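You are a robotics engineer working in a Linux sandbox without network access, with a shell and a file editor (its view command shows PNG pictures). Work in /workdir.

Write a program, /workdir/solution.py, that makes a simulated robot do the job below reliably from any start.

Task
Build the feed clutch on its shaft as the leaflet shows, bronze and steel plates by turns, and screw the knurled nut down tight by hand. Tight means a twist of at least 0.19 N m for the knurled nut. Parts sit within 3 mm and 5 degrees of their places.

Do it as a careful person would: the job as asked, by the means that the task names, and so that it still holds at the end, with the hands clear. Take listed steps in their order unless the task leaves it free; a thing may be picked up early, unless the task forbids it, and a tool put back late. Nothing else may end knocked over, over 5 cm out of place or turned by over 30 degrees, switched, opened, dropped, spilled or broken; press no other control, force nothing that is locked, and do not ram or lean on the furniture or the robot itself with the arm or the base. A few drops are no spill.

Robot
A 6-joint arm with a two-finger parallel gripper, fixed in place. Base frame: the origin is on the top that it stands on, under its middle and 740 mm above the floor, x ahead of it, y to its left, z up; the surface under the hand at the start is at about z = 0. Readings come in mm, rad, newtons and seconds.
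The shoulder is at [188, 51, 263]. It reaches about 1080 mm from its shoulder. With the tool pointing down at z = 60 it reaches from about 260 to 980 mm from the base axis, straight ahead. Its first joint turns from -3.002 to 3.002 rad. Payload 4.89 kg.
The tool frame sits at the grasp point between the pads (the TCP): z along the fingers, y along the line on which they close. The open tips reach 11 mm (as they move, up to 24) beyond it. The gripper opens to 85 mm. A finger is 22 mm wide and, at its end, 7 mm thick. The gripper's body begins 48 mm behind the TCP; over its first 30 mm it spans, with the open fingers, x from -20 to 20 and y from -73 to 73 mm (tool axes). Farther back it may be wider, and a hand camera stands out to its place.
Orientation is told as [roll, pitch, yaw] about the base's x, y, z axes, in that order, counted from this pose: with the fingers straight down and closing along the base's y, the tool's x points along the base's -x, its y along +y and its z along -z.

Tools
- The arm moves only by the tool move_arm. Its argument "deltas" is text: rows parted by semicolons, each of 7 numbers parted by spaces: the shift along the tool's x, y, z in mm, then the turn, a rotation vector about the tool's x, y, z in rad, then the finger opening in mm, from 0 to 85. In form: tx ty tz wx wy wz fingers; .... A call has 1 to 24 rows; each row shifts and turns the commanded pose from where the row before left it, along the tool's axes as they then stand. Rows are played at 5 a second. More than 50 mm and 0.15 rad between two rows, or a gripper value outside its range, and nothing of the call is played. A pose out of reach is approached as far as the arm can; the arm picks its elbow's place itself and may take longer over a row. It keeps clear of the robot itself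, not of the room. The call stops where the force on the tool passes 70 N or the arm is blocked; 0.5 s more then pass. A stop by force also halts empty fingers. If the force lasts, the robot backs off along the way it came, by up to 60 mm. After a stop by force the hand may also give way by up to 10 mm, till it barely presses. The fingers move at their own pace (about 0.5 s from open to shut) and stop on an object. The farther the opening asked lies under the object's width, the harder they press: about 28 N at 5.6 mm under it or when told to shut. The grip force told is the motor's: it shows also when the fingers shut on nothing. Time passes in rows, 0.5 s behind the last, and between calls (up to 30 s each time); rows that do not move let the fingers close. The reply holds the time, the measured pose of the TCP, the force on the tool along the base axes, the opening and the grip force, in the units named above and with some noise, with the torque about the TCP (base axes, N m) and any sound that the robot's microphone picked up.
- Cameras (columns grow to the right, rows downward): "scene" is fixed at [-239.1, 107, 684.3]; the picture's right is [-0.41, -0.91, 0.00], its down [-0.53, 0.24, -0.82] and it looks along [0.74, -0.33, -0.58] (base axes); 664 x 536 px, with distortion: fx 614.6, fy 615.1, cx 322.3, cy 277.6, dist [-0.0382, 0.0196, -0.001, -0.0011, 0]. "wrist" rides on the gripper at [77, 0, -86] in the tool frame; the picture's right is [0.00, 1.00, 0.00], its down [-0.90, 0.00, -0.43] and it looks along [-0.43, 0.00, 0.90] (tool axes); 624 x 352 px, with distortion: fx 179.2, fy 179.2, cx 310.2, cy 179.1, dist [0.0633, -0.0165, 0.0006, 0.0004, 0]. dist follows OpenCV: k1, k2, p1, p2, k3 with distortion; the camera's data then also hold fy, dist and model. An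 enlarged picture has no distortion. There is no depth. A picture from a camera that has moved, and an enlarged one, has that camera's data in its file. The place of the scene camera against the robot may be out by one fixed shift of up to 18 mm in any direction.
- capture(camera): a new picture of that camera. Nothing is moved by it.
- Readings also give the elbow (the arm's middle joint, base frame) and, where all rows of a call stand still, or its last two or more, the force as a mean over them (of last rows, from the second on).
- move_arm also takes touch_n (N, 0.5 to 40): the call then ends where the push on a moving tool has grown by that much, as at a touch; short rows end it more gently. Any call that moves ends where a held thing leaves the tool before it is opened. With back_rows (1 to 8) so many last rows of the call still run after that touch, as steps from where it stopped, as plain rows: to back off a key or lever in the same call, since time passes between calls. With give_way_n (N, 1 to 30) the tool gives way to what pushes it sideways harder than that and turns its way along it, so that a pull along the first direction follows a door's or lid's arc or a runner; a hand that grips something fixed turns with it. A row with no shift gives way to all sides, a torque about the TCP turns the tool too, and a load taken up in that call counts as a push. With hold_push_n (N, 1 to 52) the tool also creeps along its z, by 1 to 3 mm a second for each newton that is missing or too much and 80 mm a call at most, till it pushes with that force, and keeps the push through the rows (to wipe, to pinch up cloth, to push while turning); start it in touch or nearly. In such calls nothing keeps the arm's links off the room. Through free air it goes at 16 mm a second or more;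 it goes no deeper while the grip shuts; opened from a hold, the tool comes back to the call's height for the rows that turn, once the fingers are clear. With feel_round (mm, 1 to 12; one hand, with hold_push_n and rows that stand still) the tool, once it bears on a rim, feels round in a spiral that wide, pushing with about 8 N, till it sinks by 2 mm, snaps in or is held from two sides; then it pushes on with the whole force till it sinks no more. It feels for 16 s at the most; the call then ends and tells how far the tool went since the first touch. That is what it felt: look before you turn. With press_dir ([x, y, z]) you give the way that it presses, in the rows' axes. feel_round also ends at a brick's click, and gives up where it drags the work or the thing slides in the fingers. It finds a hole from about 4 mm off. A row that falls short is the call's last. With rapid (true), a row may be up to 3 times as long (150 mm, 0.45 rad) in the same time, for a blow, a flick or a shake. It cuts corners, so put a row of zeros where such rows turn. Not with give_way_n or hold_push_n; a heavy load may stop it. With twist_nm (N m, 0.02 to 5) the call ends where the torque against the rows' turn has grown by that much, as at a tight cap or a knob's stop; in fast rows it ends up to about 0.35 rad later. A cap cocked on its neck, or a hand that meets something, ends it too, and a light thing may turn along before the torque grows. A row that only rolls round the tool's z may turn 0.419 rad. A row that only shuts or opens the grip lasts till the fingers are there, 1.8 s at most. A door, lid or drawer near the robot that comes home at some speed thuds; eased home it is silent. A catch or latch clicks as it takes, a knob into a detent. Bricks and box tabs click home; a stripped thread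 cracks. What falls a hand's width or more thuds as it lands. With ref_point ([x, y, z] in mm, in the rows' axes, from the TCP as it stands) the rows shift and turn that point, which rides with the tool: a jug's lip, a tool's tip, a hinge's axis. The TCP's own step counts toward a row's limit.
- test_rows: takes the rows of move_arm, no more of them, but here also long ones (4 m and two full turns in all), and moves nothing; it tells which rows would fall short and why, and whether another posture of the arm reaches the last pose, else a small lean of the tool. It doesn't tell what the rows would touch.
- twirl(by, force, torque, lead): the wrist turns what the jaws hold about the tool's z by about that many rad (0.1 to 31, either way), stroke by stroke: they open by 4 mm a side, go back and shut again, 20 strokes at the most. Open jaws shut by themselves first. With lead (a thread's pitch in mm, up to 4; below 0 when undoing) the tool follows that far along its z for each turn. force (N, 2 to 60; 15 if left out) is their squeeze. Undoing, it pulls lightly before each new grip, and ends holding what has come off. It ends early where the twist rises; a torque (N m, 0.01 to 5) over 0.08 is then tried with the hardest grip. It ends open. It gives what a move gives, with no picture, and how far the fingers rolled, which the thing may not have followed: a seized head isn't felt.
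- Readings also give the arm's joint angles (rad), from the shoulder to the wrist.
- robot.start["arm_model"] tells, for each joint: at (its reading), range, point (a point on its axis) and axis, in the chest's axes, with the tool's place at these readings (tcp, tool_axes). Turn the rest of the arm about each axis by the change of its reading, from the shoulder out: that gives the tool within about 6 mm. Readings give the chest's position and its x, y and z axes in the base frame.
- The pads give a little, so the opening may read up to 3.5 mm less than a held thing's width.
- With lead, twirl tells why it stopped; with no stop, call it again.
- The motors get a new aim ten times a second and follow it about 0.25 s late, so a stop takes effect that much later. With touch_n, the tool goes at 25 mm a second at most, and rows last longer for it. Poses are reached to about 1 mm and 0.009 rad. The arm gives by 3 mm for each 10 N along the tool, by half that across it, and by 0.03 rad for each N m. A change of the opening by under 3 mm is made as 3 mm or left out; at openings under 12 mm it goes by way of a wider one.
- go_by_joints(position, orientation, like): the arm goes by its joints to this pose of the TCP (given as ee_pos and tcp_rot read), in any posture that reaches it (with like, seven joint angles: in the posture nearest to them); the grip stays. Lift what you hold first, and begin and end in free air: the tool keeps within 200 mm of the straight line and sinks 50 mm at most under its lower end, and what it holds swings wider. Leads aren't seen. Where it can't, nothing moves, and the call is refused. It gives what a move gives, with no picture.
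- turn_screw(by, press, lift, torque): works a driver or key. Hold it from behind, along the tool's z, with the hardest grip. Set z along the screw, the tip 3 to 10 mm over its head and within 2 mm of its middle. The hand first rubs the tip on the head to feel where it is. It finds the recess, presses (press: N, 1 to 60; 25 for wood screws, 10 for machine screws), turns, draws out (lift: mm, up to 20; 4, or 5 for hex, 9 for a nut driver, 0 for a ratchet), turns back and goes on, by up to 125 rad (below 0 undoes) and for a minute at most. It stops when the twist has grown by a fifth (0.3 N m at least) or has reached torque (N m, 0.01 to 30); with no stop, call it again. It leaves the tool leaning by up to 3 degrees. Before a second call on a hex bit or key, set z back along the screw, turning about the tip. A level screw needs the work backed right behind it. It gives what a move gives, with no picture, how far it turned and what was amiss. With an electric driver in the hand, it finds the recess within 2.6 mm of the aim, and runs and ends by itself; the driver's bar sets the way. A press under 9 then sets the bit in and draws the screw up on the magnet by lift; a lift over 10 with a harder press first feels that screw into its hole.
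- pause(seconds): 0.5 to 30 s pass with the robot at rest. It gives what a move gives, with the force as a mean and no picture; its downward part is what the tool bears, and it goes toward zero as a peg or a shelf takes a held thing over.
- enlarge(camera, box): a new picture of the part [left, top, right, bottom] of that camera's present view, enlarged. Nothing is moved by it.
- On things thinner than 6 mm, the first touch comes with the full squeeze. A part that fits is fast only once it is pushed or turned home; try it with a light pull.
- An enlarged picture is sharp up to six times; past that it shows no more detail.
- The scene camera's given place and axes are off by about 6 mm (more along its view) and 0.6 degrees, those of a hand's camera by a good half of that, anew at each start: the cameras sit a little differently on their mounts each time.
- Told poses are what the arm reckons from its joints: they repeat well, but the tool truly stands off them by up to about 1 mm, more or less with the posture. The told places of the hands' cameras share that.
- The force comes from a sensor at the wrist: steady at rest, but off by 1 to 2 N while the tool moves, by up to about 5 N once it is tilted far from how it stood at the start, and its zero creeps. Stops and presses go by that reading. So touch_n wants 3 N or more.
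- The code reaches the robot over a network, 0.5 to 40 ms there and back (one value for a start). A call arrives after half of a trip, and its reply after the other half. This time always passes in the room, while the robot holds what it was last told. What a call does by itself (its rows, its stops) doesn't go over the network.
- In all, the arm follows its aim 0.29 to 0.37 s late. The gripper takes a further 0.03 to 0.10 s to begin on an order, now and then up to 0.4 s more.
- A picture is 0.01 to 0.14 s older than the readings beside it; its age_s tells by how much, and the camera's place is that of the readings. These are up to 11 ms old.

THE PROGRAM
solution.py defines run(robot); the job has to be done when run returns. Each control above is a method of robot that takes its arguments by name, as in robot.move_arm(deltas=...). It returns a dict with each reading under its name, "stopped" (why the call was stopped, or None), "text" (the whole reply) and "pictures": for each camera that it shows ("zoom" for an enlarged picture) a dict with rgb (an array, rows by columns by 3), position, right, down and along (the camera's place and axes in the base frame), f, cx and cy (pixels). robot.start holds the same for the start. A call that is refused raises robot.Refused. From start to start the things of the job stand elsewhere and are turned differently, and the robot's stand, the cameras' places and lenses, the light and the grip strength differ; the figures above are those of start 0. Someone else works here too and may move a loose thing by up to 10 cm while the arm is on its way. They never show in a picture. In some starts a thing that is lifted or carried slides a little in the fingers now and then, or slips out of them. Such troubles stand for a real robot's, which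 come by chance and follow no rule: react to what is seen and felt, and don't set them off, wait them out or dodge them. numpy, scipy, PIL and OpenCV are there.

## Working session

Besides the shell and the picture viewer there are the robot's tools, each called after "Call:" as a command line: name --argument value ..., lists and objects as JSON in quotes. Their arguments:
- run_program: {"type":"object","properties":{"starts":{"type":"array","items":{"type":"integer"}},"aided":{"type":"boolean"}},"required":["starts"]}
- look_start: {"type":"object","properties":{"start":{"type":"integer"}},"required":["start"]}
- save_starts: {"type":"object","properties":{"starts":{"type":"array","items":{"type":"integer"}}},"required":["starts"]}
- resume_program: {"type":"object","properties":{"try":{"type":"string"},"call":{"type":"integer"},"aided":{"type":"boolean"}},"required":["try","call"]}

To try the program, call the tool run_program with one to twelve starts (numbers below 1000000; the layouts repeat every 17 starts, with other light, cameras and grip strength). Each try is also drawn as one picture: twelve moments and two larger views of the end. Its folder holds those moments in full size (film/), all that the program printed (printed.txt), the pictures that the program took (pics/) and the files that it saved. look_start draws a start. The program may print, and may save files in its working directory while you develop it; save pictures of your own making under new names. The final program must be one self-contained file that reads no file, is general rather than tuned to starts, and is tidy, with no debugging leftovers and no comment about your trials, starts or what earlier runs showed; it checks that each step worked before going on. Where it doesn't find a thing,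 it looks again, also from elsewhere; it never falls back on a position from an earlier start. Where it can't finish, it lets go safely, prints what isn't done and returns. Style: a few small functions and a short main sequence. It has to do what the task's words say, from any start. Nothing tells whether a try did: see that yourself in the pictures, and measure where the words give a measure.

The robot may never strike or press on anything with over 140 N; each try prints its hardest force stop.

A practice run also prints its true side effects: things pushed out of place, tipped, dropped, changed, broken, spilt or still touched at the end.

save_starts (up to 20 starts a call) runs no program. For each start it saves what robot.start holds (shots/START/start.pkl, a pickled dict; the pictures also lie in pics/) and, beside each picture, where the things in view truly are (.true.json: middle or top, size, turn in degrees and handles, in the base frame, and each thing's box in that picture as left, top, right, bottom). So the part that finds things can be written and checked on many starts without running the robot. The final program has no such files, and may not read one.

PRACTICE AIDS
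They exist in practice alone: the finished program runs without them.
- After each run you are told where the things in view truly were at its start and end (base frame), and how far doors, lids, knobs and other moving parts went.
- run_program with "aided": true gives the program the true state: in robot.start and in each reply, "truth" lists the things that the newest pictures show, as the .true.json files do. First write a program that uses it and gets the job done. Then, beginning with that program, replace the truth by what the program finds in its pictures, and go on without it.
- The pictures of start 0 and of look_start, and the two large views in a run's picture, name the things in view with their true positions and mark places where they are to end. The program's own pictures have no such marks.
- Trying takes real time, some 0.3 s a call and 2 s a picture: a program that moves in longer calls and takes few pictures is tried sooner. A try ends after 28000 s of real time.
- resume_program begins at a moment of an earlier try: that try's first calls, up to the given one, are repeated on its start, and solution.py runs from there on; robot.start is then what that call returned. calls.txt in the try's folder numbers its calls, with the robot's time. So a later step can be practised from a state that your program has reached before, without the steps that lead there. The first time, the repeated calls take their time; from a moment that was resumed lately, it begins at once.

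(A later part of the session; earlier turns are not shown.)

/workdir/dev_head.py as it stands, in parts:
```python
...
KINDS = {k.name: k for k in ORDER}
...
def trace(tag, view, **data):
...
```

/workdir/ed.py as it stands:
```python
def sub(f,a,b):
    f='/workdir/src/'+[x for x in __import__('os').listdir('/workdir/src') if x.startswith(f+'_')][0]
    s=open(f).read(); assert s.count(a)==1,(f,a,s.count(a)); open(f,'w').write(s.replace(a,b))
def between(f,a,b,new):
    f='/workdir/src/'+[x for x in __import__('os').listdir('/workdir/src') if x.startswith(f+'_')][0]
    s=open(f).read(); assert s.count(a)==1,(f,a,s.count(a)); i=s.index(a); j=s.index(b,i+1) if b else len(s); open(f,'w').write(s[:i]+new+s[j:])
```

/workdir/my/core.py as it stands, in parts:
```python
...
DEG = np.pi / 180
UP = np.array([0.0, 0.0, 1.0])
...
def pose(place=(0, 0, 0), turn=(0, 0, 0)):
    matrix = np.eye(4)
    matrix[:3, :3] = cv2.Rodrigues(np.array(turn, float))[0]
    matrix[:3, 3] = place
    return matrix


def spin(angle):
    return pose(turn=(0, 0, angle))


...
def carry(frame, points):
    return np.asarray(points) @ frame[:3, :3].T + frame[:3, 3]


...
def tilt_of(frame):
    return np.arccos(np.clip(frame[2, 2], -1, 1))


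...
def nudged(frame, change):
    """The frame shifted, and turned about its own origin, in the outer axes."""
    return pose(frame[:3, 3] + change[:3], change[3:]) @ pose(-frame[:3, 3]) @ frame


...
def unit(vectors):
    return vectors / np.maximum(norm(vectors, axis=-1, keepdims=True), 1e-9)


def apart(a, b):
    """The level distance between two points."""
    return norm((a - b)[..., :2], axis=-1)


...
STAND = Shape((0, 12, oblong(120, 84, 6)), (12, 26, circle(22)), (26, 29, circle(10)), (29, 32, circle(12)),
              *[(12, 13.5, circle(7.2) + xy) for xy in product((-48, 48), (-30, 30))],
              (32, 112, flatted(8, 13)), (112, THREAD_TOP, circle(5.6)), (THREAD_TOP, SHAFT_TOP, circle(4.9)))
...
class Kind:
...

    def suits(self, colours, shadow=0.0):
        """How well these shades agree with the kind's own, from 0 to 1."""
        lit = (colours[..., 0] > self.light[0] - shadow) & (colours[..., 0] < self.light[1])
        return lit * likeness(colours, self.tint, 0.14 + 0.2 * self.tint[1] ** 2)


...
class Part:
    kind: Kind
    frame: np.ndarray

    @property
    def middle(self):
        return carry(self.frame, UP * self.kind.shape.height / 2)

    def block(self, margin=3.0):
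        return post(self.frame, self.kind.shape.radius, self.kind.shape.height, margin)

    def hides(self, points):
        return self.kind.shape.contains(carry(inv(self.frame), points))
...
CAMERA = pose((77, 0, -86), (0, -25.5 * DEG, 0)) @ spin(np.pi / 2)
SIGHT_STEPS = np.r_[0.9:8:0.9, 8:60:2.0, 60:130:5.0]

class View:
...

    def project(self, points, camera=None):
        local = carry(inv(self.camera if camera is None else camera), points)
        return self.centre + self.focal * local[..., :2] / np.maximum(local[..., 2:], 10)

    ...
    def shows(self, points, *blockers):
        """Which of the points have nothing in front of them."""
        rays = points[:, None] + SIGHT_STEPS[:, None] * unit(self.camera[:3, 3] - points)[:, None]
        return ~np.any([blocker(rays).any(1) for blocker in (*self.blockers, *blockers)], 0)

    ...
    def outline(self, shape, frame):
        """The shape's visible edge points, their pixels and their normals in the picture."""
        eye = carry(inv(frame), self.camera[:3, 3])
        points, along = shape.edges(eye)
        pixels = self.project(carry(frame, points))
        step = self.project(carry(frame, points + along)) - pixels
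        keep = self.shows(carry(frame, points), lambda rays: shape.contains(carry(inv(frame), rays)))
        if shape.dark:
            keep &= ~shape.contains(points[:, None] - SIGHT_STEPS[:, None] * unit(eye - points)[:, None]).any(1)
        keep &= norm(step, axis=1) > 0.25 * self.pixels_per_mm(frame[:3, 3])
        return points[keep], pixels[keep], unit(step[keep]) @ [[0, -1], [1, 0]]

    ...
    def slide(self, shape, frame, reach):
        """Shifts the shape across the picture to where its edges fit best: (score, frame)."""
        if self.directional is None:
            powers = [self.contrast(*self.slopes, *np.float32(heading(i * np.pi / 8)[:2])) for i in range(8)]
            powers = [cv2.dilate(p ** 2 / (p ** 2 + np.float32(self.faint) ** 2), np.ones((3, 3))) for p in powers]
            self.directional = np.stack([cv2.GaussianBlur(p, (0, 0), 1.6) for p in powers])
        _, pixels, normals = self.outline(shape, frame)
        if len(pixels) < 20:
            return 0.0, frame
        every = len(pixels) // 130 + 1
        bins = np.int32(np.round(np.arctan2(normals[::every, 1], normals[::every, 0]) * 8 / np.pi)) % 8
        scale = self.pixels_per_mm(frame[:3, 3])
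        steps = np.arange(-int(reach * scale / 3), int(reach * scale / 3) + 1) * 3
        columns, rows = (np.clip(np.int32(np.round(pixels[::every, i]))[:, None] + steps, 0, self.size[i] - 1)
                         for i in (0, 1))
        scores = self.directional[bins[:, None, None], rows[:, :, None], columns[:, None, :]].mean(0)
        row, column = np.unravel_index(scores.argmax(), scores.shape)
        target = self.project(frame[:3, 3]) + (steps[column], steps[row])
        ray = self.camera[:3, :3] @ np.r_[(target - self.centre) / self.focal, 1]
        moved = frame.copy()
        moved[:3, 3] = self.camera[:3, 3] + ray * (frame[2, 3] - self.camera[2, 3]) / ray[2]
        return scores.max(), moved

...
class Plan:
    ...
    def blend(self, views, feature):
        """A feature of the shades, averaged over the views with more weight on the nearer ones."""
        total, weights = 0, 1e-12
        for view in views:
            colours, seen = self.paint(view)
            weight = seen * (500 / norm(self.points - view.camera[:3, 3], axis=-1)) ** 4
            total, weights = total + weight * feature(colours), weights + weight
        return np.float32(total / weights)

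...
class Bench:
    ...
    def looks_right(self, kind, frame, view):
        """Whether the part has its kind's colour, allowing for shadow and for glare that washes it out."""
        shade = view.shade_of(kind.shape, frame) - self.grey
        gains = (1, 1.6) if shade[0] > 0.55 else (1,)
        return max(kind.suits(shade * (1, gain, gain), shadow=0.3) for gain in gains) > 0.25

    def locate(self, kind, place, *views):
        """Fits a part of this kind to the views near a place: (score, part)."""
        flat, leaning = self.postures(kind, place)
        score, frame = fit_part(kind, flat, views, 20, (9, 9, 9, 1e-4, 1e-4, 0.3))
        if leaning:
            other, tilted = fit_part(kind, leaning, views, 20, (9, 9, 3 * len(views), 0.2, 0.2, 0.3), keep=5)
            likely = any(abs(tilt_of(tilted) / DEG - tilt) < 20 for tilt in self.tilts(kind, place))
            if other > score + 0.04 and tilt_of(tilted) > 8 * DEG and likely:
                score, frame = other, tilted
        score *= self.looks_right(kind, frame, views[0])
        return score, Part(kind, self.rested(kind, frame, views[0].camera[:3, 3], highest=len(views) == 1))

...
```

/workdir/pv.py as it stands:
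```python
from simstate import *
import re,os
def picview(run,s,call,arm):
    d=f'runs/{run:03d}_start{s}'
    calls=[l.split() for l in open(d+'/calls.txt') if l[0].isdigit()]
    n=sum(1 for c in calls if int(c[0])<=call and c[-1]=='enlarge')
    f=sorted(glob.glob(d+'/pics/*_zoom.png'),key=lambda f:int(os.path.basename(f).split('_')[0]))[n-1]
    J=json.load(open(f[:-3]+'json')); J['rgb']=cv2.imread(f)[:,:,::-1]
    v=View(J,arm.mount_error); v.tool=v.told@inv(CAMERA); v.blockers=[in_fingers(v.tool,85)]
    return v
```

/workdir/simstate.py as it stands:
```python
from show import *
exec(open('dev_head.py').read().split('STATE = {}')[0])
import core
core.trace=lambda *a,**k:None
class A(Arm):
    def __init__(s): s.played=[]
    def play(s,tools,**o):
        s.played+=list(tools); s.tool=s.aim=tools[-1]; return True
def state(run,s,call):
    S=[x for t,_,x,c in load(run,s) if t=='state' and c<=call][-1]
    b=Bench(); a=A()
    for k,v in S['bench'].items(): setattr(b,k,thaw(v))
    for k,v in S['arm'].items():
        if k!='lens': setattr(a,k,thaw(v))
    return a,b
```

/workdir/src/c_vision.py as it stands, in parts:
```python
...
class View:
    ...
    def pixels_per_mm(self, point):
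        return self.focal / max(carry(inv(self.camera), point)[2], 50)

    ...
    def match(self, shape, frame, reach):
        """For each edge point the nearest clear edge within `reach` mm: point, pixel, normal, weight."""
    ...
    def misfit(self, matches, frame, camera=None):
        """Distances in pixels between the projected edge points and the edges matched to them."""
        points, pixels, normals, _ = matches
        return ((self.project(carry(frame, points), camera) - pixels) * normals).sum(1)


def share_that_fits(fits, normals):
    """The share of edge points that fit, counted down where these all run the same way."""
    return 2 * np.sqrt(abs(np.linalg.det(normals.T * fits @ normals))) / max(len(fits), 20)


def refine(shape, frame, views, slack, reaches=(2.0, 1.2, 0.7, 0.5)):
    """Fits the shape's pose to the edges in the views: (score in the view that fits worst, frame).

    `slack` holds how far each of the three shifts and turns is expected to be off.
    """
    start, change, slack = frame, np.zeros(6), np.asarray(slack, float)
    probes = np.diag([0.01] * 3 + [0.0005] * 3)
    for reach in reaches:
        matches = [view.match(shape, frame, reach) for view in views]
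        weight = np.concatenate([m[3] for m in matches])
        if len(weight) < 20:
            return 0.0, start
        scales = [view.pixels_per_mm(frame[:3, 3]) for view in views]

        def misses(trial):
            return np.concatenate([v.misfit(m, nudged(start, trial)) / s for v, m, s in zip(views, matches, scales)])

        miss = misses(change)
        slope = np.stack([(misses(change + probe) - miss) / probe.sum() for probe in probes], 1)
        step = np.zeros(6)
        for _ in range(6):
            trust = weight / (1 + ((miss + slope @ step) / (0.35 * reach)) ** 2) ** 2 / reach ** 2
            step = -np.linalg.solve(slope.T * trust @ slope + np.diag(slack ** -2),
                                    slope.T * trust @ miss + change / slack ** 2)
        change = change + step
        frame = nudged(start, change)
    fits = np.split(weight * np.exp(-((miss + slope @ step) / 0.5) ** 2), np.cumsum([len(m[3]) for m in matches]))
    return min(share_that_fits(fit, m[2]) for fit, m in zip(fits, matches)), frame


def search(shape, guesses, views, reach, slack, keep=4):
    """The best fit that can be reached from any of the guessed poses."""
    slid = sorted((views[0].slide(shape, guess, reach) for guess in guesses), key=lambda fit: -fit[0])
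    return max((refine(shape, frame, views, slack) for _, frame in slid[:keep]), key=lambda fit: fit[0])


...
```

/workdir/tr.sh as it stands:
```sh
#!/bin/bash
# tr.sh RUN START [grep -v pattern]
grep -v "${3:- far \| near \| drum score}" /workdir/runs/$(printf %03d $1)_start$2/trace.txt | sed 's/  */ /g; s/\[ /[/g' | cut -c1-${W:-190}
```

```bash
cd /workdir && for s in 2 3 4 5 6 8 15; do echo "== $s"; ./tr.sh 29 $s zzz | awk '/gripped gap=(49|50)/{g=$0; n=1; buf=""} n&&/held|lowered|pressed|seated/{buf=buf" | "$0} n&&/seated/{print g buf; n=0}' | sed 's/score=//g; s/part=steel plate//g; s/expected=[^|]*//; s/[0-9]* gripped gap=//; s/\[[0-9.]* -\?[0-9.]* \([0-9.]*\) *\] yaw/\1 yaw/g; s/[0-9]* \(held\|lowered\|seated\|pressed\)/\1/g' | cut -c1-260; done
```

```text
== 2
50.00 off=[0.27 -0.41 -0.1 ] lean=0.00 | held 0.80  146.5 yaw 0.1 tilt 0.2 | lowered short=-0.33 at=[-0.39 -0.01 86.17] | seated 0.70  55.8 yaw -0.8 tilt 0.3 off=[-0.23 -0.01 0.26]
50.00 off=[0.15 -0.46 -0.1 ] lean=0.00 | held 0.81  146. yaw 0.4 tilt 0.3 | lowered short=-0.97 at=[-0.51 -0.2 85.33] | seated 0.69  62.6 yaw -0.8 tilt 0.4 off=[-0.08 0.01 0.81]
50.00 off=[-0.52 -0.55 0.1 ] lean=0.00 | held 0.81  146.1 yaw -0.3 tilt 0.9 | lowered short=3.10 at=[0.95 0.07 89.2 ] | pressed turn=0 short=3.10 | pressed turn=3 short=3.10 | pressed turn=-6 short=3.10 | pressed turn=10 short=3.00 | pressed turn=-14 short=2.9
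50.00 off=[-0.21 -0.05 -0.4 ] lean=0.00 | held 0.74  144.9 yaw 0.2 tilt 0.4 | lowered short=0.21 at=[-0.09 -0.53 84.61] | seated 0.71  75.3 yaw -0.2 tilt 0.3 off=[-0.14 -0.09 0.89]
50.00 off=[0.68 0.31 -0.75] lean=0.00 | held 0.73 part=pressure plate 145.2 yaw 14.2 tilt 0.2 | lowered short=6.75 at=[0.58 -0.12 87.95] | pressed turn=0 short=6.65 | pressed turn=5 short=6.55 | pressed turn=5 short=6.45 | pressed turn=5 short=6.25 | pressed t
== 3
50.00 off=[0.21 0.07 -0.1 ] lean=0.00 | held 0.73  144.3 yaw 57.9 tilt 0.6 | lowered short=1.46 at=[-0.08 -0.36 86.46] | pressed turn=0 short=0.06 | lowered short=0.06 at=[0.03 -0.48 85.06] | seated 0.86  87.4 yaw -0.2 tilt 17.2 off=[-0.24 0.87 31.87]
50.00 off=[-0.16 -0.02 -0.3 ] lean=0.00 | held 0.72  145.6 yaw 0.1 tilt 0.4 | lowered short=0.25 at=[0.44 -0.37 86.05] | seated 0.69  63.1 yaw -1.4 tilt 0.3 off=[0.19 -0.03 1.3 ]
50.00 off=[0.03 0.26 0.1 ] lean=0.00 | held 0.70  145.2 yaw 59.4 tilt 0.7 | lowered short=0.02 at=[0.22 -0.23 85.62] | seated 0.65  68.8 yaw -0.2 tilt 0.3 off=[-0.06 0.41 0.7 ]
50.00 off=[0.23 -0.29 -0.02] lean=0.00 | held 0.71  144.9 yaw 0.5 tilt 1.1 | lowered short=0.18 at=[0.19 0.19 86.09] | seated 0.85  87.4 yaw 0.3 tilt 17.6 off=[-1.35 0.08 12.98]
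49.60 off=[-0.47 -0.45 -0.15] lean=0.00 | held 0.67 part=pressure plate 146. yaw 12.6 tilt 0.4 | lowered short=7.28 at=[0.29 0.03 88.47] | pressed turn=0 short=7.18 | pressed turn=5 short=7.08 | pressed turn=5 short=6.88 | pressed turn=5 short=5.88 | pressed t
== 4
50.00 off=[0.05 0.03 -0.1 ] lean=0.00 | held 0.72  146.1 yaw 60.0 tilt 0.1 | lowered short=0.01 at=[0.22 -0.92 85.51] | seated 0.64  56.5 yaw 0.3 tilt 0.3 off=[-0.43 -0.46 0.99]
50.00 off=[-0.16 0.14 -0.1 ] lean=0.00 | held 0.70  144.7 yaw -2.0 tilt 0.2 | lowered short=1.21 at=[0.27 -0.05 87.02] | pressed turn=0 short=-0.09 | lowered short=-0.29 at=[0.23 -0.58 85.52] | seated 0.83  87.6 yaw -0.2 tilt 17.4 off=[-0.75 0.7 25.79]
50.00 off=[0.41 0.17 0.1 ] lean=0.00 | held 0.76  146.1 yaw 59.6 tilt 1.2 | lowered short=2.41 at=[0.23 0.07 89.51] | pressed turn=0 short=2.41 | pressed turn=3 short=2.31 | pressed turn=-6 short=2.31 | pressed turn=10 short=-0.49 | lowered short=-0.49 at=[0.4
50.00 off=[-0.03 0.06 -0.3 ] lean=0.00 | held 0.68  145.2 yaw 58.7 tilt 0.5 | lowered short=2.41 at=[0.31 -0.8 86.82] | pressed turn=0 short=2.41 | pressed turn=3 short=0.01 | lowered short=0.01 at=[0.31 -0.74 84.42] | seated 0.62  75. yaw 1.3 tilt 0.2 off=[-0
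49.70 off=[-0.12 0.4 -0.15] lean=0.00 | held 0.68 part=pressure plate 145.4 yaw 44.4 tilt 0.2 | lowered short=7.20 at=[-0.15 -0.33 88.4 ] | pressed turn=0 short=7.20 | pressed turn=5 short=5.70 | pressed turn=5 short=2.60 | lowered short=0.40 at=[-0.07 -0.4 81
== 5
50.00 off=[-0.03 0.5 -0.6 ] lean=0.00 | held 0.77  146.3 yaw 122.8 tilt 0.1 | lowered short=1.57 at=[0.5 -0.63 89.07] | pressed turn=0 short=0.67 | lowered short=0.57 at=[0.82 -0.3 88.08] | seated 0.77  87.5 yaw -177.4 tilt 18.5 off=[-0.28 0.54 32.01]
50.00 off=[-0.24 0.07 -0.3 ] lean=0.00 | held 0.82  144.7 yaw 66.0 tilt 0.3 | lowered short=-0.35 at=[-0.08 -0.16 84.95] | seated 0.67  62.8 yaw -178.0 tilt 0.0 off=[0.11 0.14 1.01]
50.00 off=[0.25 0.02 0.36] lean=0.00 | held 0.71  146. yaw 124.8 tilt 1.3 | lowered short=0.10 at=[0.8 0.13 86.2 ] | seated 0.72  69. yaw -178.0 tilt 0.6 off=[-0.28 0.17 0.91]
50.00 off=[-0.31 0.19 -0.48] lean=0.00 | held 0.79  146.4 yaw 62.8 tilt 1.2 | lowered short=2.69 at=[-0.43 0.18 90.09] | pressed turn=0 short=2.69 | pressed turn=3 short=0.39 | lowered short=0.39 at=[-0.67 0.06 87.79] | seated 0.73  74.9 yaw -176.8 tilt 0.9 of
50.00 off=[-0.24 -0.29 -0.45] lean=0.00 | held 0.74 part=pressure plate 146.2 yaw 44.2 tilt 0.1 | lowered short=7.16 at=[0.23 0.12 88.86] | pressed turn=0 short=7.16 | pressed turn=5 short=7.16 | pressed turn=5 short=7.16 | pressed turn=5 short=6.86 | pressed 
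== 6
50.00 off=[0.12 0.48 0. ] lean=0.00 | held 0.76  147.3 yaw 0.6 tilt 0.6 | lowered short=1.43 at=[-0.37 0.2 88.43] | pressed turn=0 short=-0.67 | lowered short=-0.67 at=[-0.36 -0.14 86.33] | seated 0.70  55.6 yaw 0.6 tilt 0.1 off=[-0.09 0.08 0.06]
50.00 off=[0.49 0.2 -0.5 ] lean=0.00 | held 0.68  145.5 yaw 120.7 tilt 0.3 | lowered short=2.03 at=[-0.25 -0.45 88.83] | pressed turn=0 short=0.63 | lowered short=-0.17 at=[0.04 -0.36 86.63] | seated 0.83  86.7 yaw -1.1 tilt 15.6 off=[-0.83 0.23 24.95]
50.00 off=[0. 0.17 -0.7 ] lean=0.00 | held 0.71  145.6 yaw -0.7 tilt 0.3 | lowered short=-0.33 at=[0.47 -0.17 84.78] | seated 0.69  68.9 yaw -1.6 tilt 0.3 off=[-0.46 -0.33 0.79]
50.00 off=[0.71 -0.37 -0.5 ] lean=0.00 | held 0.69  145.4 yaw 58.7 tilt 0.3 | lowered short=0.75 at=[-0.17 -0.1 85.65] | seated 0.80  87. yaw 0.6 tilt 16.8 off=[-0.81 0.14 12.62]
50.00 off=[0.26 0.72 -0.25] lean=0.00 | held 0.70 part=pressure plate 146.8 yaw 1.9 tilt 0.2 | lowered short=6.81 at=[-0. -0.41 88.51] | pressed turn=0 short=6.51 | pressed turn=5 short=6.51 | pressed turn=5 short=6.41 | pressed turn=5 short=6.41 | pressed tur
== 8
50.00 off=[0.42 0.47 0.4 ] lean=0.00 | held 0.68  146.7 yaw 2.1 tilt 0.6 | lowered short=0.93 at=[-0.49 -0.35 86.93] | seated 0.80  87.9 yaw 1.4 tilt 15.0 off=[-1.19 0.76 32.36]
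50.00 off=[0.16 0.01 0.1 ] lean=0.00 | held 0.71  145.7 yaw 61.7 tilt 0.2 | lowered short=3.53 at=[-0.08 0.63 89.33] | pressed turn=0 short=3.53 | pressed turn=3 short=2.73 | pressed turn=-6 short=0.03 | lowered short=0.03 at=[0.28 0.43 85.83] | seated 0.64  6
50.00 off=[0. 0.33 0.2 ] lean=0.00 | held 0.67  146.6 yaw 62.4 tilt 0.3 | lowered short=3.12 at=[-0.68 -0.22 88.72] | pressed turn=0 short=-0.38 | lowered short=-0.38 at=[-0.06 -0.3 85.22] | seated 0.78  87.6 yaw 0.8 tilt 16.0 off=[-1.3 1.04 19.47]
50.00 off=[0.42 -0.12 0. ] lean=0.00 | held 0.68  145.3 yaw 2.3 tilt 0.3 | lowered short=0.42 at=[0.68 -0.49 84.82] | seated 0.65  75.9 yaw 0.2 tilt 0.3 off=[-0.2 0.18 1.52]
49.60 off=[-0.17 -0.45 -0.35] lean=0.00 | held 0.63 part=pressure plate 144.1 yaw 15.5 tilt 0.4 | lowered short=6.91 at=[0.16 0.07 88.11] | pressed turn=0 short=6.81 | pressed turn=5 short=6.81 | pressed turn=5 short=6.61 | pressed turn=5 short=6.41 | pressed 
== 15
49.90 off=[-0.37 0.08 0.2 ] lean=0.00 | held 0.81  145.5 yaw 74.8 tilt 0.6 | lowered short=-0.12 at=[-0.28 -0.02 85.88] | seated 0.72  55.4 yaw -45.0 tilt 0.4 off=[0.01 -0.33 -0.11]
49.90 off=[0.21 0.1 -0.3 ] lean=0.00 | held 0.78  146. yaw 14.9 tilt 0.4 | lowered short=-0.07 at=[0.25 -0.52 85.23] | seated 0.72  61.6 yaw -44.6 tilt 0.4 off=[-0.18 -0.06 -0.2 ]
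49.90 off=[0.39 0.33 -0.1 ] lean=0.00 | held 0.84  146.5 yaw 75.0 tilt 0.3 | lowered short=-0.05 at=[0.17 -0.08 86.05] | seated 0.78  68.7 yaw -44.8 tilt 0.4 off=[-0.14 -0. 0.57]
49.90 off=[0.07 0.11 0.7 ] lean=0.00 | held 0.85  146.2 yaw 74.9 tilt 0.1 | lowered short=1.19 at=[0.54 -0.02 87.09] | seated 0.76  86.8 yaw -45.3 tilt 18.9 off=[-0.31 -0.12 12.42]
```

```bash
cd /workdir && ./tr.sh 29 5 zzz | sed -n '/^29[0-9]/,/^64[0-9]/p' | grep -v "seated score=0.[0-3]" | head -40 | cut -c1-170; ./tr.sh 29 6 zzz | grep -B4 -A8 "did not come up"| cut -c1-200; ./tr.sh 29 8 zzz | grep -B3 -A14 "bronze plate has moved" | cut -c1-150
```

```text
290 held score=0.91 part=bronze plate [470.6 -325.9 145.1] yaw -0.1 tilt 0.3 expected=[470.1 -326.2 145. ]
295 lowered short=0.53 at=[-0.8 0.24 70.13]
299 seated score=0.63 part=bronze plate [469.7 -325.6 65.3] yaw 179.7 tilt 0.5 off=[-0.54 0.08 0.72]
301 far score=0.90 part=steel plate [124.3 -283.8 24. ] yaw 27.7 tilt 0.0
303 near score=0.82 part=steel plate [124.3 -284.1 24. ] yaw 28.2 tilt 0.0
306 gripped gap=50.00 off=[-0.33 0.67 0.13] lean=16.00
308 ! move_arm t=440 F=[-0.6, -1.0, -0.4] gap=0.0 stopped in row 5: the held thing left the tool; the commanded pose is now the measured one
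308 setback why=the steel plate slipped out of the fingers
314 survey missing=[]
316 far score=0.65 part=steel plate [291.6 -355.9 29.1] yaw -6.7 tilt 38.0
318 near score=0.31 part=steel plate [292.7 -355.4 24. ] yaw 47.2 tilt 0.0
321 ! move_arm t=458 F=[4.9, 16.0, 17.3] gap=20.4 stopped in row 1: the held thing left the tool; the commanded pose is now the measured one
321 gripped gap=20.40 off=[2.94 5.92 8.1 ] lean=0.00
323 setback why=the fingers did not close on the steel plate
382 survey missing=['steel plate']
384 far score=0.83 part=steel plate [127.5 -300.7 22.4] yaw 22.2 tilt 20.6
386 near score=0.45 part=steel plate [128.1 -301.2 22.4] yaw 80.3 tilt 20.5
389 gripped gap=50.00 off=[0.25 0.02 0.36] lean=0.00
392 held score=0.71 part=steel plate [471.3 -324.1 146. ] yaw 124.8 tilt 1.3 expected=[470.6 -324.3 145.9]
396 lowered short=0.10 at=[0.8 0.13 86.2 ]
400 seated score=0.72 part=steel plate [470. -325.5 69. ] yaw -178.0 tilt 0.6 off=[-0.28 0.17 0.91]
400 drum score=0.51 yaw=179.87
402 far score=0.84 part=bronze plate [792.4 -159.4 24. ] yaw 6.7 tilt 0.0
404 near score=0.83 part=bronze plate [792.3 -159.6 24. ] yaw 6.7 tilt 0.0
407 gripped gap=60.90 off=[0.11 -0.14 0.35] lean=0.00
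410 held score=0.88 part=bronze plate [470.3 -327.3 145.7] yaw -0.2 tilt 1.5 expected=[470.1 -327. 144.8]
414 lowered short=-0.07 at=[-0.21 0.06 71.33]
418 seated score=0.70 part=bronze plate [470. -326. 71.4] yaw -179.9 tilt 0.9 off=[-0.3 -0.34 0.51]
475 survey missing=['steel plate']
475 setback why=the steel plate is nowhere to be seen
478 seated score=0.43 part=steel plate [469.7 -325.6 73.1] yaw -178.7 tilt 16.1 off=[-0.55 0.16 -1.28]
480 seated score=0.41 part=steel plate [469.8 -326. 73.7] yaw 180.0 tilt 17.2 off=[-0.45 -0.27 -0.71]
482 seated score=0.51 part=steel plate [470.1 -324.7 76.3] yaw -176.8 tilt 0.9 off=[-0.19 0.97 1.89]
500 survey missing=[]
502 far score=0.89 part=steel plate [288.7 -344.6 20.6] yaw 22.0 tilt 16.0
504 near score=0.60 part=steel plate [288.4 -344. 21.3] yaw 23.1 tilt 17.8
509 gripped gap=16.80 off=[-0.81 0.11 2.97] lean=0.00
511 setback why=the fingers did not close on the steel plate
570 survey missing=['steel plate']
570 setback why=the steel plate is nowhere to be seen
281 far score=0.79 part=steel plate [404.5 -295.8 24. ] yaw 3.1 tilt 0.0
283 near score=0.78 part=steel plate [404.4 -295.7 24. ] yaw 3.0 tilt 0.0
286 gripped gap=50.00 off=[0.05 -0.33 0.3 ] lean=0.00
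287 ! move_arm t=340 F=[0.1, -0.5, -0.6] gap=3.6 stopped in row 1: the held thing left the tool; the commanded pose is now the measured one
287 setback why=the steel plate did not come up
290 far score=0.76 part=steel plate [398.1 -206.1 24. ] yaw 21.0 tilt 0.0
292 near score=0.76 part=steel plate [398.1 -206.1 24. ] yaw 20.9 tilt 0.0
295 gripped gap=50.00 off=[0.12 0.48 0. ] lean=0.00
298 held score=0.76 part=steel plate [569.9 -325.8 147.3] yaw 0.6 tilt 0.6 expected=[569.4 -325.9 146.5]
300 lowered short=1.43 at=[-0.37 0.2 88.43]
301 pressed turn=0 short=-0.67
302 lowered short=-0.67 at=[-0.36 -0.14 86.33]
306 seated score=0.70 part=steel plate [569.9 -325.6 55.6] yaw 0.6 tilt 0.1 off=[-0.09 0.08 0.06]
248 drum score=0.53 yaw=-3.35
250 far score=0.78 part=bronze plate [933.8 -302.1 24. ] yaw 7.0 tilt 0.0
252 near score=0.25 part=bronze plate [932.8 -301.8 24. ] yaw 7.1 tilt 0.0
252 setback why=the bronze plate has moved
290 survey missing=['bronze plate']
292 far score=0.76 part=bronze plate [934.8 -211.9 24. ] yaw 73.1 tilt 0.0
294 near score=0.56 part=bronze plate [934.6 -211.9 24. ] yaw 72.9 tilt 0.0
297 gripped gap=60.80 off=[0.28 0.47 0.05] lean=0.00
300 held score=0.80 part=bronze plate [621.1 -274.9 147.7] yaw 86.7 tilt 1.3 expected=[621.4 -275.3 147.1]
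304 lowered short=-0.09 at=[0.17 0.37 71.31]
308 seated score=0.65 part=bronze plate [621.4 -274.3 72.4] yaw -2.9 tilt 0.2 off=[0.06 0.2 1.46]
310 far score=0.73 part=steel plate [275.8 -134.9 24. ] yaw 28.0 tilt 0.0
312 near score=0.62 part=steel plate [276. -135.3 24. ] yaw 27.4 tilt 0.0
315 gripped gap=50.00 off=[-0.57 0.56 0.08] lean=8.00
318 put part=steel plate [735.8 -354.2 16.6] yaw 59.8 tilt 0.3 stop=stopped in row 13: the force on the tool
322 far score=0.73 part=steel plate [731.6 -355.1 24. ] yaw -0.2 tilt 0.0
324 near score=0.66 part=steel plate [735.7 -354.4 14. ] yaw 0.7 tilt 0.0
329 gripped gap=50.00 off=[0.42 -0.12 0. ] lean=0.00
```

```bash
cd /workdir && cat ed.py && python3 - <<'E'
from ed import *
between('c','def refine(','def search(','''def refine(shape, frame, views, slack, reaches=(2.0, 1.2, 0.7, 0.5)):
    """Fits the shape's pose to the edges in the views: (score in the view that fits worst, frame).

    `slack` holds how far each of the three shifts and turns is expected to be off.
    The further views may be shifted a little against the first, as the arm errs.
    """
    slack = np.r_[slack, [0.6] * 3 * (len(views) > 1)]
    change, probes = np.zeros(len(slack)), np.diag(np.repeat((0.01, 0.0005, 0.01), 3)[:len(slack)])

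    def frames(trial):
        first = nudged(frame, trial[:6])
        return [first] + [pose(trial[6:]) @ first for _ in views[1:]]

    def misses(trial):
        return np.concatenate([v.misfit(m, f) / s for v, m, f, s in zip(views, matches, frames(trial), scales)])

    scales = [view.pixels_per_mm(frame[:3, 3]) for view in views]
    for reach in reaches:
        matches = [view.match(shape, seen, reach) for view, seen in zip(views, frames(change))]
        weight = np.concatenate([m[3] for m in matches])
        if len(weight) < 20:
            return 0.0, frame
        miss = misses(change)
        slope = np.stack([(misses(change + probe) - miss) / probe.sum() for probe in probes], 1)
        step = 0 * change
        for _ in range(6):
            trust = weight / (1 + ((miss + slope @ step) / (0.35 * reach)) ** 2) ** 2 / reach ** 2
            step = -np.linalg.solve(slope.T * trust @ slope + np.diag(slack ** -2),
                                    slope.T * trust @ miss + change / slack ** 2)
        change = change + step
    fits = np.split(weight * np.exp(-((miss + slope @ step) / 0.5) ** 2), np.cumsum([len(m[3]) for m in matches]))
    return min(share_that_fits(fit, m[2]) for fit, m in zip(fits, matches)), frames(change)[0]


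''')
between('c','def search(','NOTHING_TO_FIND' ,'') if 0 else None
E
tail -20 src/c_vision.py; grep -n "search(\|fit_part(" src/*.py | cut -c1-170
```

```text
def sub(f,a,b):
    f='/workdir/src/'+[x for x in __import__('os').listdir('/workdir/src') if x.startswith(f+'_')][0]
    s=open(f).read(); assert s.count(a)==1,(f,a,s.count(a)); open(f,'w').write(s.replace(a,b))
def between(f,a,b,new):
    f='/workdir/src/'+[x for x in __import__('os').listdir('/workdir/src') if x.startswith(f+'_')][0]
    s=open(f).read(); assert s.count(a)==1,(f,a,s.count(a)); i=s.index(a); j=s.index(b,i+1) if b else len(s); open(f,'w').write(s[:i]+new+s[j:])
            step = -np.linalg.solve(slope.T * trust @ slope + np.diag(slack ** -2),
                                    slope.T * trust @ miss + change / slack ** 2)
        change = change + step
    fits = np.split(weight * np.exp(-((miss + slope @ step) / 0.5) ** 2), np.cumsum([len(m[3]) for m in matches]))
    return min(share_that_fits(fit, m[2]) for fit, m in zip(fits, matches)), frames(change)[0]


def search(shape, guesses, views, reach, slack, keep=4):
    """The best fit that can be reached from any of the guessed poses."""
    slid = sorted((views[0].slide(shape, guess, reach) for guess in guesses), key=lambda fit: -fit[0])
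    return max((refine(shape, frame, views, slack) for _, frame in slid[:keep]), key=lambda fit: fit[0])


def fit_part(kind, guesses, views, reach, slack, keep=4):
    """Fits a part to the views from guessed poses, trying all its turns: (score, frame)."""
    score, frame = search(kind.shape, guesses, views, reach, slack, keep)
    if kind.folds and score > 0.2:
        turns = np.arange(0, 2 * np.pi / kind.folds, 10 * DEG)
        score, frame = search(kind.shape, [frame @ spin(turn) for turn in turns], views, 3, slack, keep=3)
    return score, frame
src/c_vision.py:147:def search(shape, guesses, views, reach, slack, keep=4):
src/c_vision.py:153:def fit_part(kind, guesses, views, reach, slack, keep=4):
src/c_vision.py:155:    score, frame = search(kind.shape, guesses, views, reach, slack, keep)
src/c_vision.py:158:        score, frame = search(kind.shape, [frame @ spin(turn) for turn in turns], views, 3, slack, keep=3)
src/f_bench.py:121:        score, frame = fit_part(kind, flat, views, 20, (9, 9, 9, 1e-4, 1e-4, 0.3))
src/f_bench.py:123:            other, tilted = fit_part(kind, leaning, views, 20, (9, 9, 3 * len(views), 0.2, 0.2, 0.3), keep=5)
src/g_survey.py:28:            score, frame = search(STAND, turned, [view], 50, (20, 20, 3, 0.01, 0.01, 0.2))
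src/g_survey.py:46:    frames = [search(STAND, [stand], [view], 14, (9, 9, 9, 0.02, 0.02, 0.1))[1] for view in views]
src/i_mounting.py:16:    score, frame = fit_part(kind, swung, [view], 10, (4, 4, 4, 0.2, 0.2, 0.2), keep=5)
src/i_mounting.py:203:    score, frame = fit_part(CLUTCH_DRUM, [drum.frame], [view], 0, (0.3, 0.3, 1, 0.001, 0.001, 0.1))
```

```bash
cd /workdir && python3 - <<'E'
from ed import *
between('c','def search(',None,'''def search(shape, guesses, view, reach, slack, keep=4):
    """The best fit that can be reached from any of the guessed poses."""
    slid = sorted((view.slide(shape, guess, reach) for guess in guesses), key=lambda fit: -fit[0])
    return max((refine(shape, frame, [view], slack) for _, frame in slid[:keep]), key=lambda fit: fit[0])


def fit_part(kind, guesses, view, reach, slack):
    """Fits a part to the view from guessed poses, trying all its turns: (score, frame)."""
    score, frame = search(kind.shape, guesses, view, reach, slack, keep=5)
    if kind.folds and score > 0.2:
        turns = np.arange(0, 2 * np.pi / kind.folds, 10 * DEG)
        score, frame = search(kind.shape, [frame @ spin(turn) for turn in turns], view, 3, slack, keep=3)
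    return score, frame


def fit_in_views(kind, guesses, views, slack):
    """Fits a part to each view by itself, then to all at once from where the lines of sight cross."""
    fits = [fit_part(kind, guesses, view, 20, slack) for view in views]
    if len(views) == 1:
        return fits[0]
    parts = [Part(kind, frame) for _, frame in fits]
    rays = [unit(part.middle - view.eye) for part, view in zip(parts, views)]
    across = [1.001 * np.eye(3) - np.outer(ray, ray) for ray in rays]
    middle = np.linalg.solve(sum(across), sum(matrix @ part.middle for matrix, part in zip(across, parts)))
    starts = [parts[0].frame] + [pose(middle - part.middle) @ part.frame for part in parts]
    return max((refine(kind.shape, start, views, slack) for start in starts), key=lambda fit: fit[0])
''')
sub('c','''    def project(self, points, camera=None):''','''    @property
    def eye(self):
        return self.camera[:3, 3]

    def project(self, points, camera=None):''')
import re,glob
for f in glob.glob('src/*.py'):
    s=open(f).read()
    t=s.replace('view.camera[:3, 3]','view.eye').replace('views[0].camera[:3, 3]','views[0].eye')
    if 'c_vision' in f: t=t.replace('unit(self.camera[:3, 3] - points)','unit(self.eye - points)').replace('carry(inv(frame), self.camera[:3, 3])','carry(inv(frame), self.eye)').replace('self.camera[:3, 3] + ray * (frame[2, 3] - self.camera[2, 3])','self.eye + ray * (frame[2, 3] - self.eye[2])').replace('SIGHT_STEPS = np.r_[0.9:8:0.9, 8:60:2.0, 60:130:5.0]','SIGHT_STEPS = np.r_[0.9:8:0.9, 8:60:2.0, 60:130:5.0, 130:180:8.0]')
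    if t!=s: open(f,'w').write(t)
sub('g','search(STAND, turned, [view],','search(STAND, turned, view,')
sub('g','search(STAND, [stand], [view],','search(STAND, [stand], view,')
sub('i','swung, [view], 10, (4, 4, 4, 0.2, 0.2, 0.2), keep=5)','swung, view, 10, (4, 4, 4, 0.2, 0.2, 0.2))')
sub('i','[drum.frame], [view], 0,','[drum.frame], view, 0,')
sub('f','fit_part(kind, flat, views, 20, (9, 9, 9, 1e-4, 1e-4, 0.3))','fit_in_views(kind, flat, views, (9, 9, 9, 1e-4, 1e-4, 0.3))')
sub('f','fit_part(kind, leaning, views, 20, (9, 9, 3 * len(views), 0.2, 0.2, 0.3), keep=5)','fit_in_views(kind, leaning, views, (9, 9, 3, 0.2, 0.2, 0.3))')
sub('b','''    def suits(self, colours, shadow=0.0):
        """How well these shades agree with the kind's own, from 0 to 1."""
        lit = (colours[..., 0] > self.light[0] - shadow) & (colours[..., 0] < self.light[1])''','''    def suits(self, colours, shadow=0.0, sheen=0.0):
        """How well these shades agree with the kind's own, from 0 to 1."""
        lit = (colours[..., 0] > self.light[0] - shadow) & (colours[..., 0] < self.light[1] + sheen)''')
sub('f','''allowing for shadow and for glare that washes it out."""''','''allowing for shadow, sheen and glare that washes it out."""''')
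sub('f','shadow=0.3)','shadow=0.3, sheen=0.6)')
E
cat > t32.py <<'E'
from pv import *
import re,sys
from multiprocessing import Pool
def job(a):
    run,s=a; out=[]
    L=[l for l in open(f'runs/{run:03d}_start{s}/trace.txt')]
    last=None; fallen=None
    for l in L:
        m=re.match(r'(\d+) (far|near) score=(\S+) part=(.*) \[\s*(\S+)\s+(\S+)\s+(\S+?)\s*\] yaw (\S+) tilt (\S+)',l)
        if ' setback ' in l and last: fallen=last[1]
        if not m: continue
        c,kind,p=int(m[1]),KINDS[m[4]],np.array([float(m[i]) for i in (5,6,7)])
        if m[2]=='far': last=(c,kind,p,float(m[3]),float(m[9])); continue
        if float(m[3])>0.62 and float(m[9])==0 and last[4]==0 and abs(p[2]-last[2][2])<1: continue
        a,b=state(run,s,c); b.fallen=fallen
        place=last[2]+UP*kind.shape.height/2
        b.loose=[q for q in b.loose if apart(q.middle,place)>25]
        far,near=picview(run,s,last[0],a),picview(run,s,c,a)
        t=time.time(); sc,q=b.locate(kind,place,near,far)
        out.append('%d %4d %-14s far %.2f z%.0f t%.0f | was %.2f %s t%.0f | now %.2f %s t%.0f %.1fs'%(s,c,kind.name,last[3],last[2][2],last[4],float(m[3]),p,float(m[9]),sc,q.frame[:3,3].round(1),tilt_of(q.frame)/DEG,time.time()-t))
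    return out
if __name__=='__main__':
    with Pool(2) as P:
        for o in P.imap(job,[(29,s) for s in (1,2,3,4,5,6,8,9,10,13,15)]): print('\n'.join(o))
E
python3 t32.py
```

```text
1   75 thrust ring    far 0.80 z24 t0 | was 0.61 [ 863.  -458.9   24. ] t0 | now 0.81 [ 862.4 -459.    24. ] t0 0.2s
1   93 clutch drum    far 0.55 z14 t0 | was 0.52 [ 698.4 -448.2   14. ] t0 | now 0.52 [ 698.4 -448.2   14. ] t0 2.9s
1  113 splined hub    far 0.55 z0 t0 | was 0.40 [ 988.  -435.2    0. ] t0 | now 0.47 [ 987.6 -434.9    0. ] t0 0.8s
1  170 bronze plate   far 0.81 z24 t0 | was 0.39 [ 784.6 -357.5   24. ] t0 | now 0.80 [ 784.  -356.9   24. ] t0 0.5s
1  264 steel plate    far 0.76 z24 t0 | was 0.73 [ 668.4 -428.3   14. ] t0 | now 0.72 [ 668.3 -428.3   14. ] t0 0.5s
1  327 clutch spring  far 0.65 z14 t0 | was 0.61 [ 177.6 -314.7   14. ] t0 | now 0.64 [ 177.7 -314.7   14. ] t0 0.4s
1  361 knurled nut    far 0.79 z7 t26 | was 0.71 [ 270.3 -374.6    7. ] t26 | now 0.80 [ 270.6 -374.6    7.2] t27 0.4s
2   86 clutch drum    far 0.59 z0 t0 | was 0.30 [ 947.7 -396.1    0. ] t0 | now 0.51 [ 946.8 -395.9    0. ] t0 2.8s
2  105 splined hub    far 0.61 z14 t0 | was 0.59 [ 705.  -352.7   14. ] t0 | now 0.59 [ 705.  -352.7   14. ] t0 2.1s
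2  277 steel plate    far 0.76 z24 t0 | was 0.76 [ 730.5 -330.1   14. ] t0 | now 0.76 [ 730.5 -330.1   14. ] t0 0.4s
2  334 clutch spring  far 0.80 z14 t0 | was 0.62 [ 234.2 -319.7   14. ] t0 | now 0.73 [ 234.2 -319.8   14. ] t0 0.4s
3   95 clutch drum    far 0.57 z14 t0 | was 0.54 [ 715.3 -359.1   14. ] t0 | now 0.54 [ 715.3 -359.1   14. ] t0 2.2s
3  117 splined hub    far 0.60 z0 t0 | was 0.51 [ 862.8 -525.8    0. ] t0 | now 0.54 [ 862.7 -525.8    0. ] t0 0.7s
3  321 steel plate    far 0.79 z9 t22 | was 0.78 [ 490.9 -143.9    8.7] t21 | now 0.79 [ 490.9 -143.9    8.9] t22 0.9s
3  402 clutch spring  far 0.62 z14 t0 | was 0.56 [ 271.4 -319.3   14. ] t0 | now 0.65 [ 271.2 -319.2   14. ] t0 0.2s
4   86 clutch drum    far 0.58 z0 t0 | was 0.42 [ 885.  -484.2    0. ] t0 | now 0.51 [ 884.5 -484.2    0. ] t0 0.9s
4  103 splined hub    far 0.58 z0 t0 | was 0.53 [ 558.  -389.5    0. ] t0 | now 0.59 [ 558.2 -389.5    0. ] t0 0.6s
4  280 steel plate    far 0.74 z24 t0 | was 0.71 [ 678.5 -305.8   14. ] t0 | now 0.74 [ 678.3 -305.6   14. ] t0 0.4s
4  317 pressure plate far 0.63 z14 t0 | was 0.53 [ 209.6 -266.7   14. ] t0 | now 0.60 [ 209.6 -266.7   14. ] t0 0.2s
4  337 clutch spring  far 0.61 z0 t0 | was 0.00 [ 128.1 -207.6    0. ] t0 | now 0.00 [ 124.1 -227.     9.1] t43 0.4s
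5   85 clutch drum    far 0.58 z14 t0 | was 0.00 [ 680.6 -321.8   14. ] t0 | now 0.00 [ 660.7 -328.7   14. ] t0 0.7s
5  100 clutch drum    far 0.62 z14 t0 | was 0.56 [ 700.6 -359.8   14. ] t0 | now 0.57 [ 700.7 -359.8   14. ] t0 3.1s
5  118 splined hub    far 0.62 z0 t0 | was 0.53 [ 595.2 -379.5    0. ] t0 | now 0.60 [ 594.6 -378.8    0. ] t0 1.5s
5  153 steel plate    far 0.79 z24 t0 | was 0.50 [ 312.5 -364.7   24. ] t0 | now 0.79 [ 312.7 -364.2   24. ] t0 0.4s
5  174 steel plate    far 0.79 z24 t0 | was 0.54 [ 307.8 -275.1   24. ] t0 | now 0.79 [ 307.8 -275.1   24. ] t0 0.9s
5  266 steel plate    far 0.83 z24 t0 | was 0.58 [ 216.  -279.3   24. ] t0 | now 0.82 [ 216.2 -279.5   24. ] t0 0.9s
5  318 steel plate    far 0.65 z29 t38 | was 0.31 [ 292.7 -355.4   24. ] t0 | now 0.84 [ 293.2 -355.6   22.2] t20 0.9s
5  386 steel plate    far 0.83 z22 t21 | was 0.45 [ 128.1 -301.2   22.4] t20 | now 0.83 [ 128.2 -301.2   22.4] t20 0.9s
5  504 steel plate    far 0.89 z21 t16 | was 0.60 [ 288.4 -344.    21.3] t18 | now 0.40 [ 291.4 -346.7   14. ] t0 0.4s
5  599 steel plate    far 0.86 z20 t16 | was 0.77 [ 300.3 -334.7   20.8] t17 | now 0.84 [ 300.5 -335.    20.4] t16 0.9s
5  619 bronze plate   far 0.85 z24 t0 | was 0.45 [ 828.4 -242.2   24. ] t0 | now 0.85 [ 827.7 -242.4   24. ] t0 0.4s
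5  637 pressure plate far 0.67 z14 t0 | was 0.48 [ 175.3 -372.4   14. ] t0 | now 0.66 [ 175.5 -372.3   14. ] t0 0.2s
5  661 clutch spring  far 0.85 z0 t0 | was 0.59 [ 230.  -188.8    0. ] t0 | now 0.71 [ 230. -189.    0.] t0 0.2s
6   88 clutch drum    far 0.57 z0 t0 | was 0.26 [ 838.5 -530.8    0. ] t0 | now 0.53 [ 838.2 -530.3    0. ] t0 0.9s
6  176 clutch drum    far 0.57 z0 t0 | was 0.37 [ 838.5 -530.4    0. ] t0 | now 0.52 [ 838.4 -530.2    0. ] t0 2.3s
6  198 splined hub    far 0.62 z9 t21 | was 0.45 [ 982.6 -281.9    9.4] t22 | now 0.55 [ 982.6 -282.2    8.9] t21 1.4s
6  310 bronze plate   far 0.81 z24 t0 | was 0.55 [ 781.5 -176.4   24. ] t0 | now 0.81 [ 781.2 -175.9   24. ] t0 0.4s
6  398 steel plate    far 0.77 z24 t0 | was 0.74 [ 722.3 -318.4   14. ] t0 | now 0.75 [ 722.1 -318.3   14. ] t0 0.9s
6  444 steel plate    far 0.54 z24 t0 | was 0.48 [ 414.  -295.1   24. ] t0 | now 0.51 [ 413.8 -295.1   24. ] t0 0.9s
6  458 steel plate    far 0.76 z24 t0 | was 0.74 [ 722.2 -320.3   14. ] t0 | now 0.75 [ 722.  -320.2   14. ] t0 0.9s
6  486 bronze plate   far 0.82 z23 t18 | was 0.81 [ 680.4 -210.9   23. ] t18 | now 0.34 [ 680.1 -210.9   24. ] t0 0.4s
6  504 pressure plate far 0.70 z14 t0 | was 0.62 [ 284.3 -295.5   14. ] t0 | now 0.71 [ 284.  -295.8   14. ] t0 0.2s
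6  518 pressure plate far 0.69 z14 t0 | was 0.62 [ 284.2 -296.7   14. ] t0 | now 0.69 [ 284.1 -296.7   14. ] t0 0.8s
6  542 clutch spring  far 0.75 z0 t0 | was 0.50 [ 523.5 -406.6    0. ] t0 | now 0.63 [ 523.8 -406.5    0. ] t0 0.2s
6  561 spring collar  far 0.73 z24 t0 | was 0.56 [ 410.7 -385.9   24. ] t0 | now 0.71 [ 410.7 -385.9   24. ] t0 0.2s
6  578 knurled nut    far 0.84 z7 t26 | was 0.71 [ 263.9 -443.9    6.8] t26 | now 0.79 [ 264.  -443.9    7. ] t26 0.4s
8   89 clutch drum    far 0.39 z0 t0 | was 0.40 [1041.9 -284.9    0. ] t0 | now 0.43 [1041.7 -284.9    0. ] t0 0.8s
8  106 splined hub    far 0.51 z8 t19 | was 0.44 [ 629.7 -326.6    8.3] t19 | now 0.48 [ 629.3 -326.5    8.3] t19 1.5s
8  252 bronze plate   far 0.78 z24 t0 | was 0.25 [ 932.8 -301.8   24. ] t0 | now 0.78 [ 932.8 -301.8   24. ] t0 0.4s
8  294 bronze plate   far 0.76 z24 t0 | was 0.56 [ 934.6 -211.9   24. ] t0 | now 0.76 [ 934.2 -212.    24. ] t0 0.9s
8  312 steel plate    far 0.73 z24 t0 | was 0.62 [ 276.  -135.3   24. ] t0 | now 0.73 [ 276.  -135.4   24. ] t0 0.4s
8  324 steel plate    far 0.73 z24 t0 | was 0.66 [ 735.7 -354.4   14. ] t0 | now 0.70 [ 735.4 -354.3   14. ] t0 0.4s
8  419 pressure plate far 0.69 z14 t0 | was 0.61 [ 351.4 -271.2   14. ] t0 | now 0.66 [ 351.3 -271.4   14. ] t0 0.2s
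8  442 clutch spring  far 0.60 z4 t21 | was 0.43 [ 283.7 -360.6    4.9] t26 | now 0.40 [ 284.  -367.3    0. ] t0 0.4s
9   87 clutch drum    far 0.56 z0 t0 | was 0.24 [1036.8 -248.4    0. ] t0 | now 0.47 [1038.5 -249.8    0. ] t0 0.9s
9  172 clutch drum    far 0.54 z0 t0 | was 0.23 [1035.8 -252.     0. ] t0 | now 0.40 [1038.8 -251.3    0. ] t0 2.4s
9  259 clutch drum    far 0.53 z0 t0 | was 0.20 [1035.9 -251.4    0. ] t0 | now 0.40 [1039.2 -251.1    0. ] t0 2.3s
10   77 thrust ring    far 0.80 z24 t0 | was 0.60 [ 894.2 -329.7   24. ] t0 | now 0.78 [ 894.6 -329.9   24. ] t0 0.2s
10   93 clutch drum    far 0.61 z14 t0 | was 0.46 [ 711.4 -381.    14. ] t0 | now 0.51 [ 711.6 -381.2   14. ] t0 2.1s
10  113 splined hub    far 0.54 z0 t0 | was 0.49 [ 995.2 -341.2    0. ] t0 | now 0.54 [ 995.  -341.2    0. ] t0 0.6s
10  350 steel plate    far 0.76 z22 t21 | was 0.55 [ 295.5 -185.8   22.1] t20 | now 0.75 [ 295.5 -185.8   22.5] t21 0.9s
10  364 steel plate    far 0.78 z22 t19 | was 0.79 [ 299.6 -185.    22. ] t20 | now 0.80 [ 299.6 -185.    21.9] t19 0.9s
10  396 pressure plate far 0.73 z14 t0 | was 0.46 [ 370. -275.   14.] t0 | now 0.72 [ 370.1 -275.    14. ] t0 0.2s
10  423 clutch spring  far 0.67 z14 t0 | was 0.46 [ 306.3 -310.8   14. ] t0 | now 0.57 [ 306.4 -310.9   14. ] t0 0.2s
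10  455 knurled nut    far 0.69 z12 t43 | was 0.67 [ 343.5 -403.3   11.4] t43 | now 0.66 [ 343.5 -403.3   11.4] t43 0.4s
13   84 clutch drum    far 0.51 z0 t0 | was 0.49 [ 737.9 -127.2    0. ] t0 | now 0.50 [ 737.8 -127.4    0. ] t0 0.8s
13  104 splined hub    far 0.60 z0 t0 | was 0.51 [ 504.9 -364.6    0. ] t0 | now 0.58 [ 504.6 -364.3    0. ] t0 0.6s
13  254 steel plate    far 0.78 z24 t0 | was 0.72 [ 653.5 -337.9   14. ] t0 | now 0.76 [ 653.2 -337.8   14. ] t0 0.4s
13  289 pressure plate far 0.71 z14 t0 | was 0.54 [ 250.9 -306.3   14. ] t0 | now 0.70 [ 251.2 -306.    14. ] t0 0.2s
13  316 clutch spring  far 0.70 z5 t27 | was 0.34 [ 455.4 -271.4    8.7] t41 | now 0.60 [ 454.9 -270.1    5.9] t30 0.4s
13  349 knurled nut    far 0.87 z14 t0 | was 0.28 [ 261.7 -379.4   14. ] t0 | now 0.87 [ 261.7 -379.4   14. ] t0 0.2s
15   88 clutch drum    far 0.62 z0 t0 | was 0.55 [325.8 274.3   0. ] t0 | now 0.56 [325.9 274.2   0. ] t0 0.9s
15  105 splined hub    far 0.64 z0 t0 | was 0.04 [-50.8 339.9   0. ] t0 | now 0.04 [-51.3 339.5   0. ] t0 0.6s
15  138 splined hub    far 0.62 z0 t0 | was 0.53 [-167.1  288.3    0. ] t0 | now 0.61 [-166.9  288.     0. ] t0 1.6s
15  222 steel plate    far 0.77 z24 t0 | was 0.74 [235.5 420.7  14. ] t0 | now 0.76 [235.6 420.7  14. ] t0 0.4s
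```

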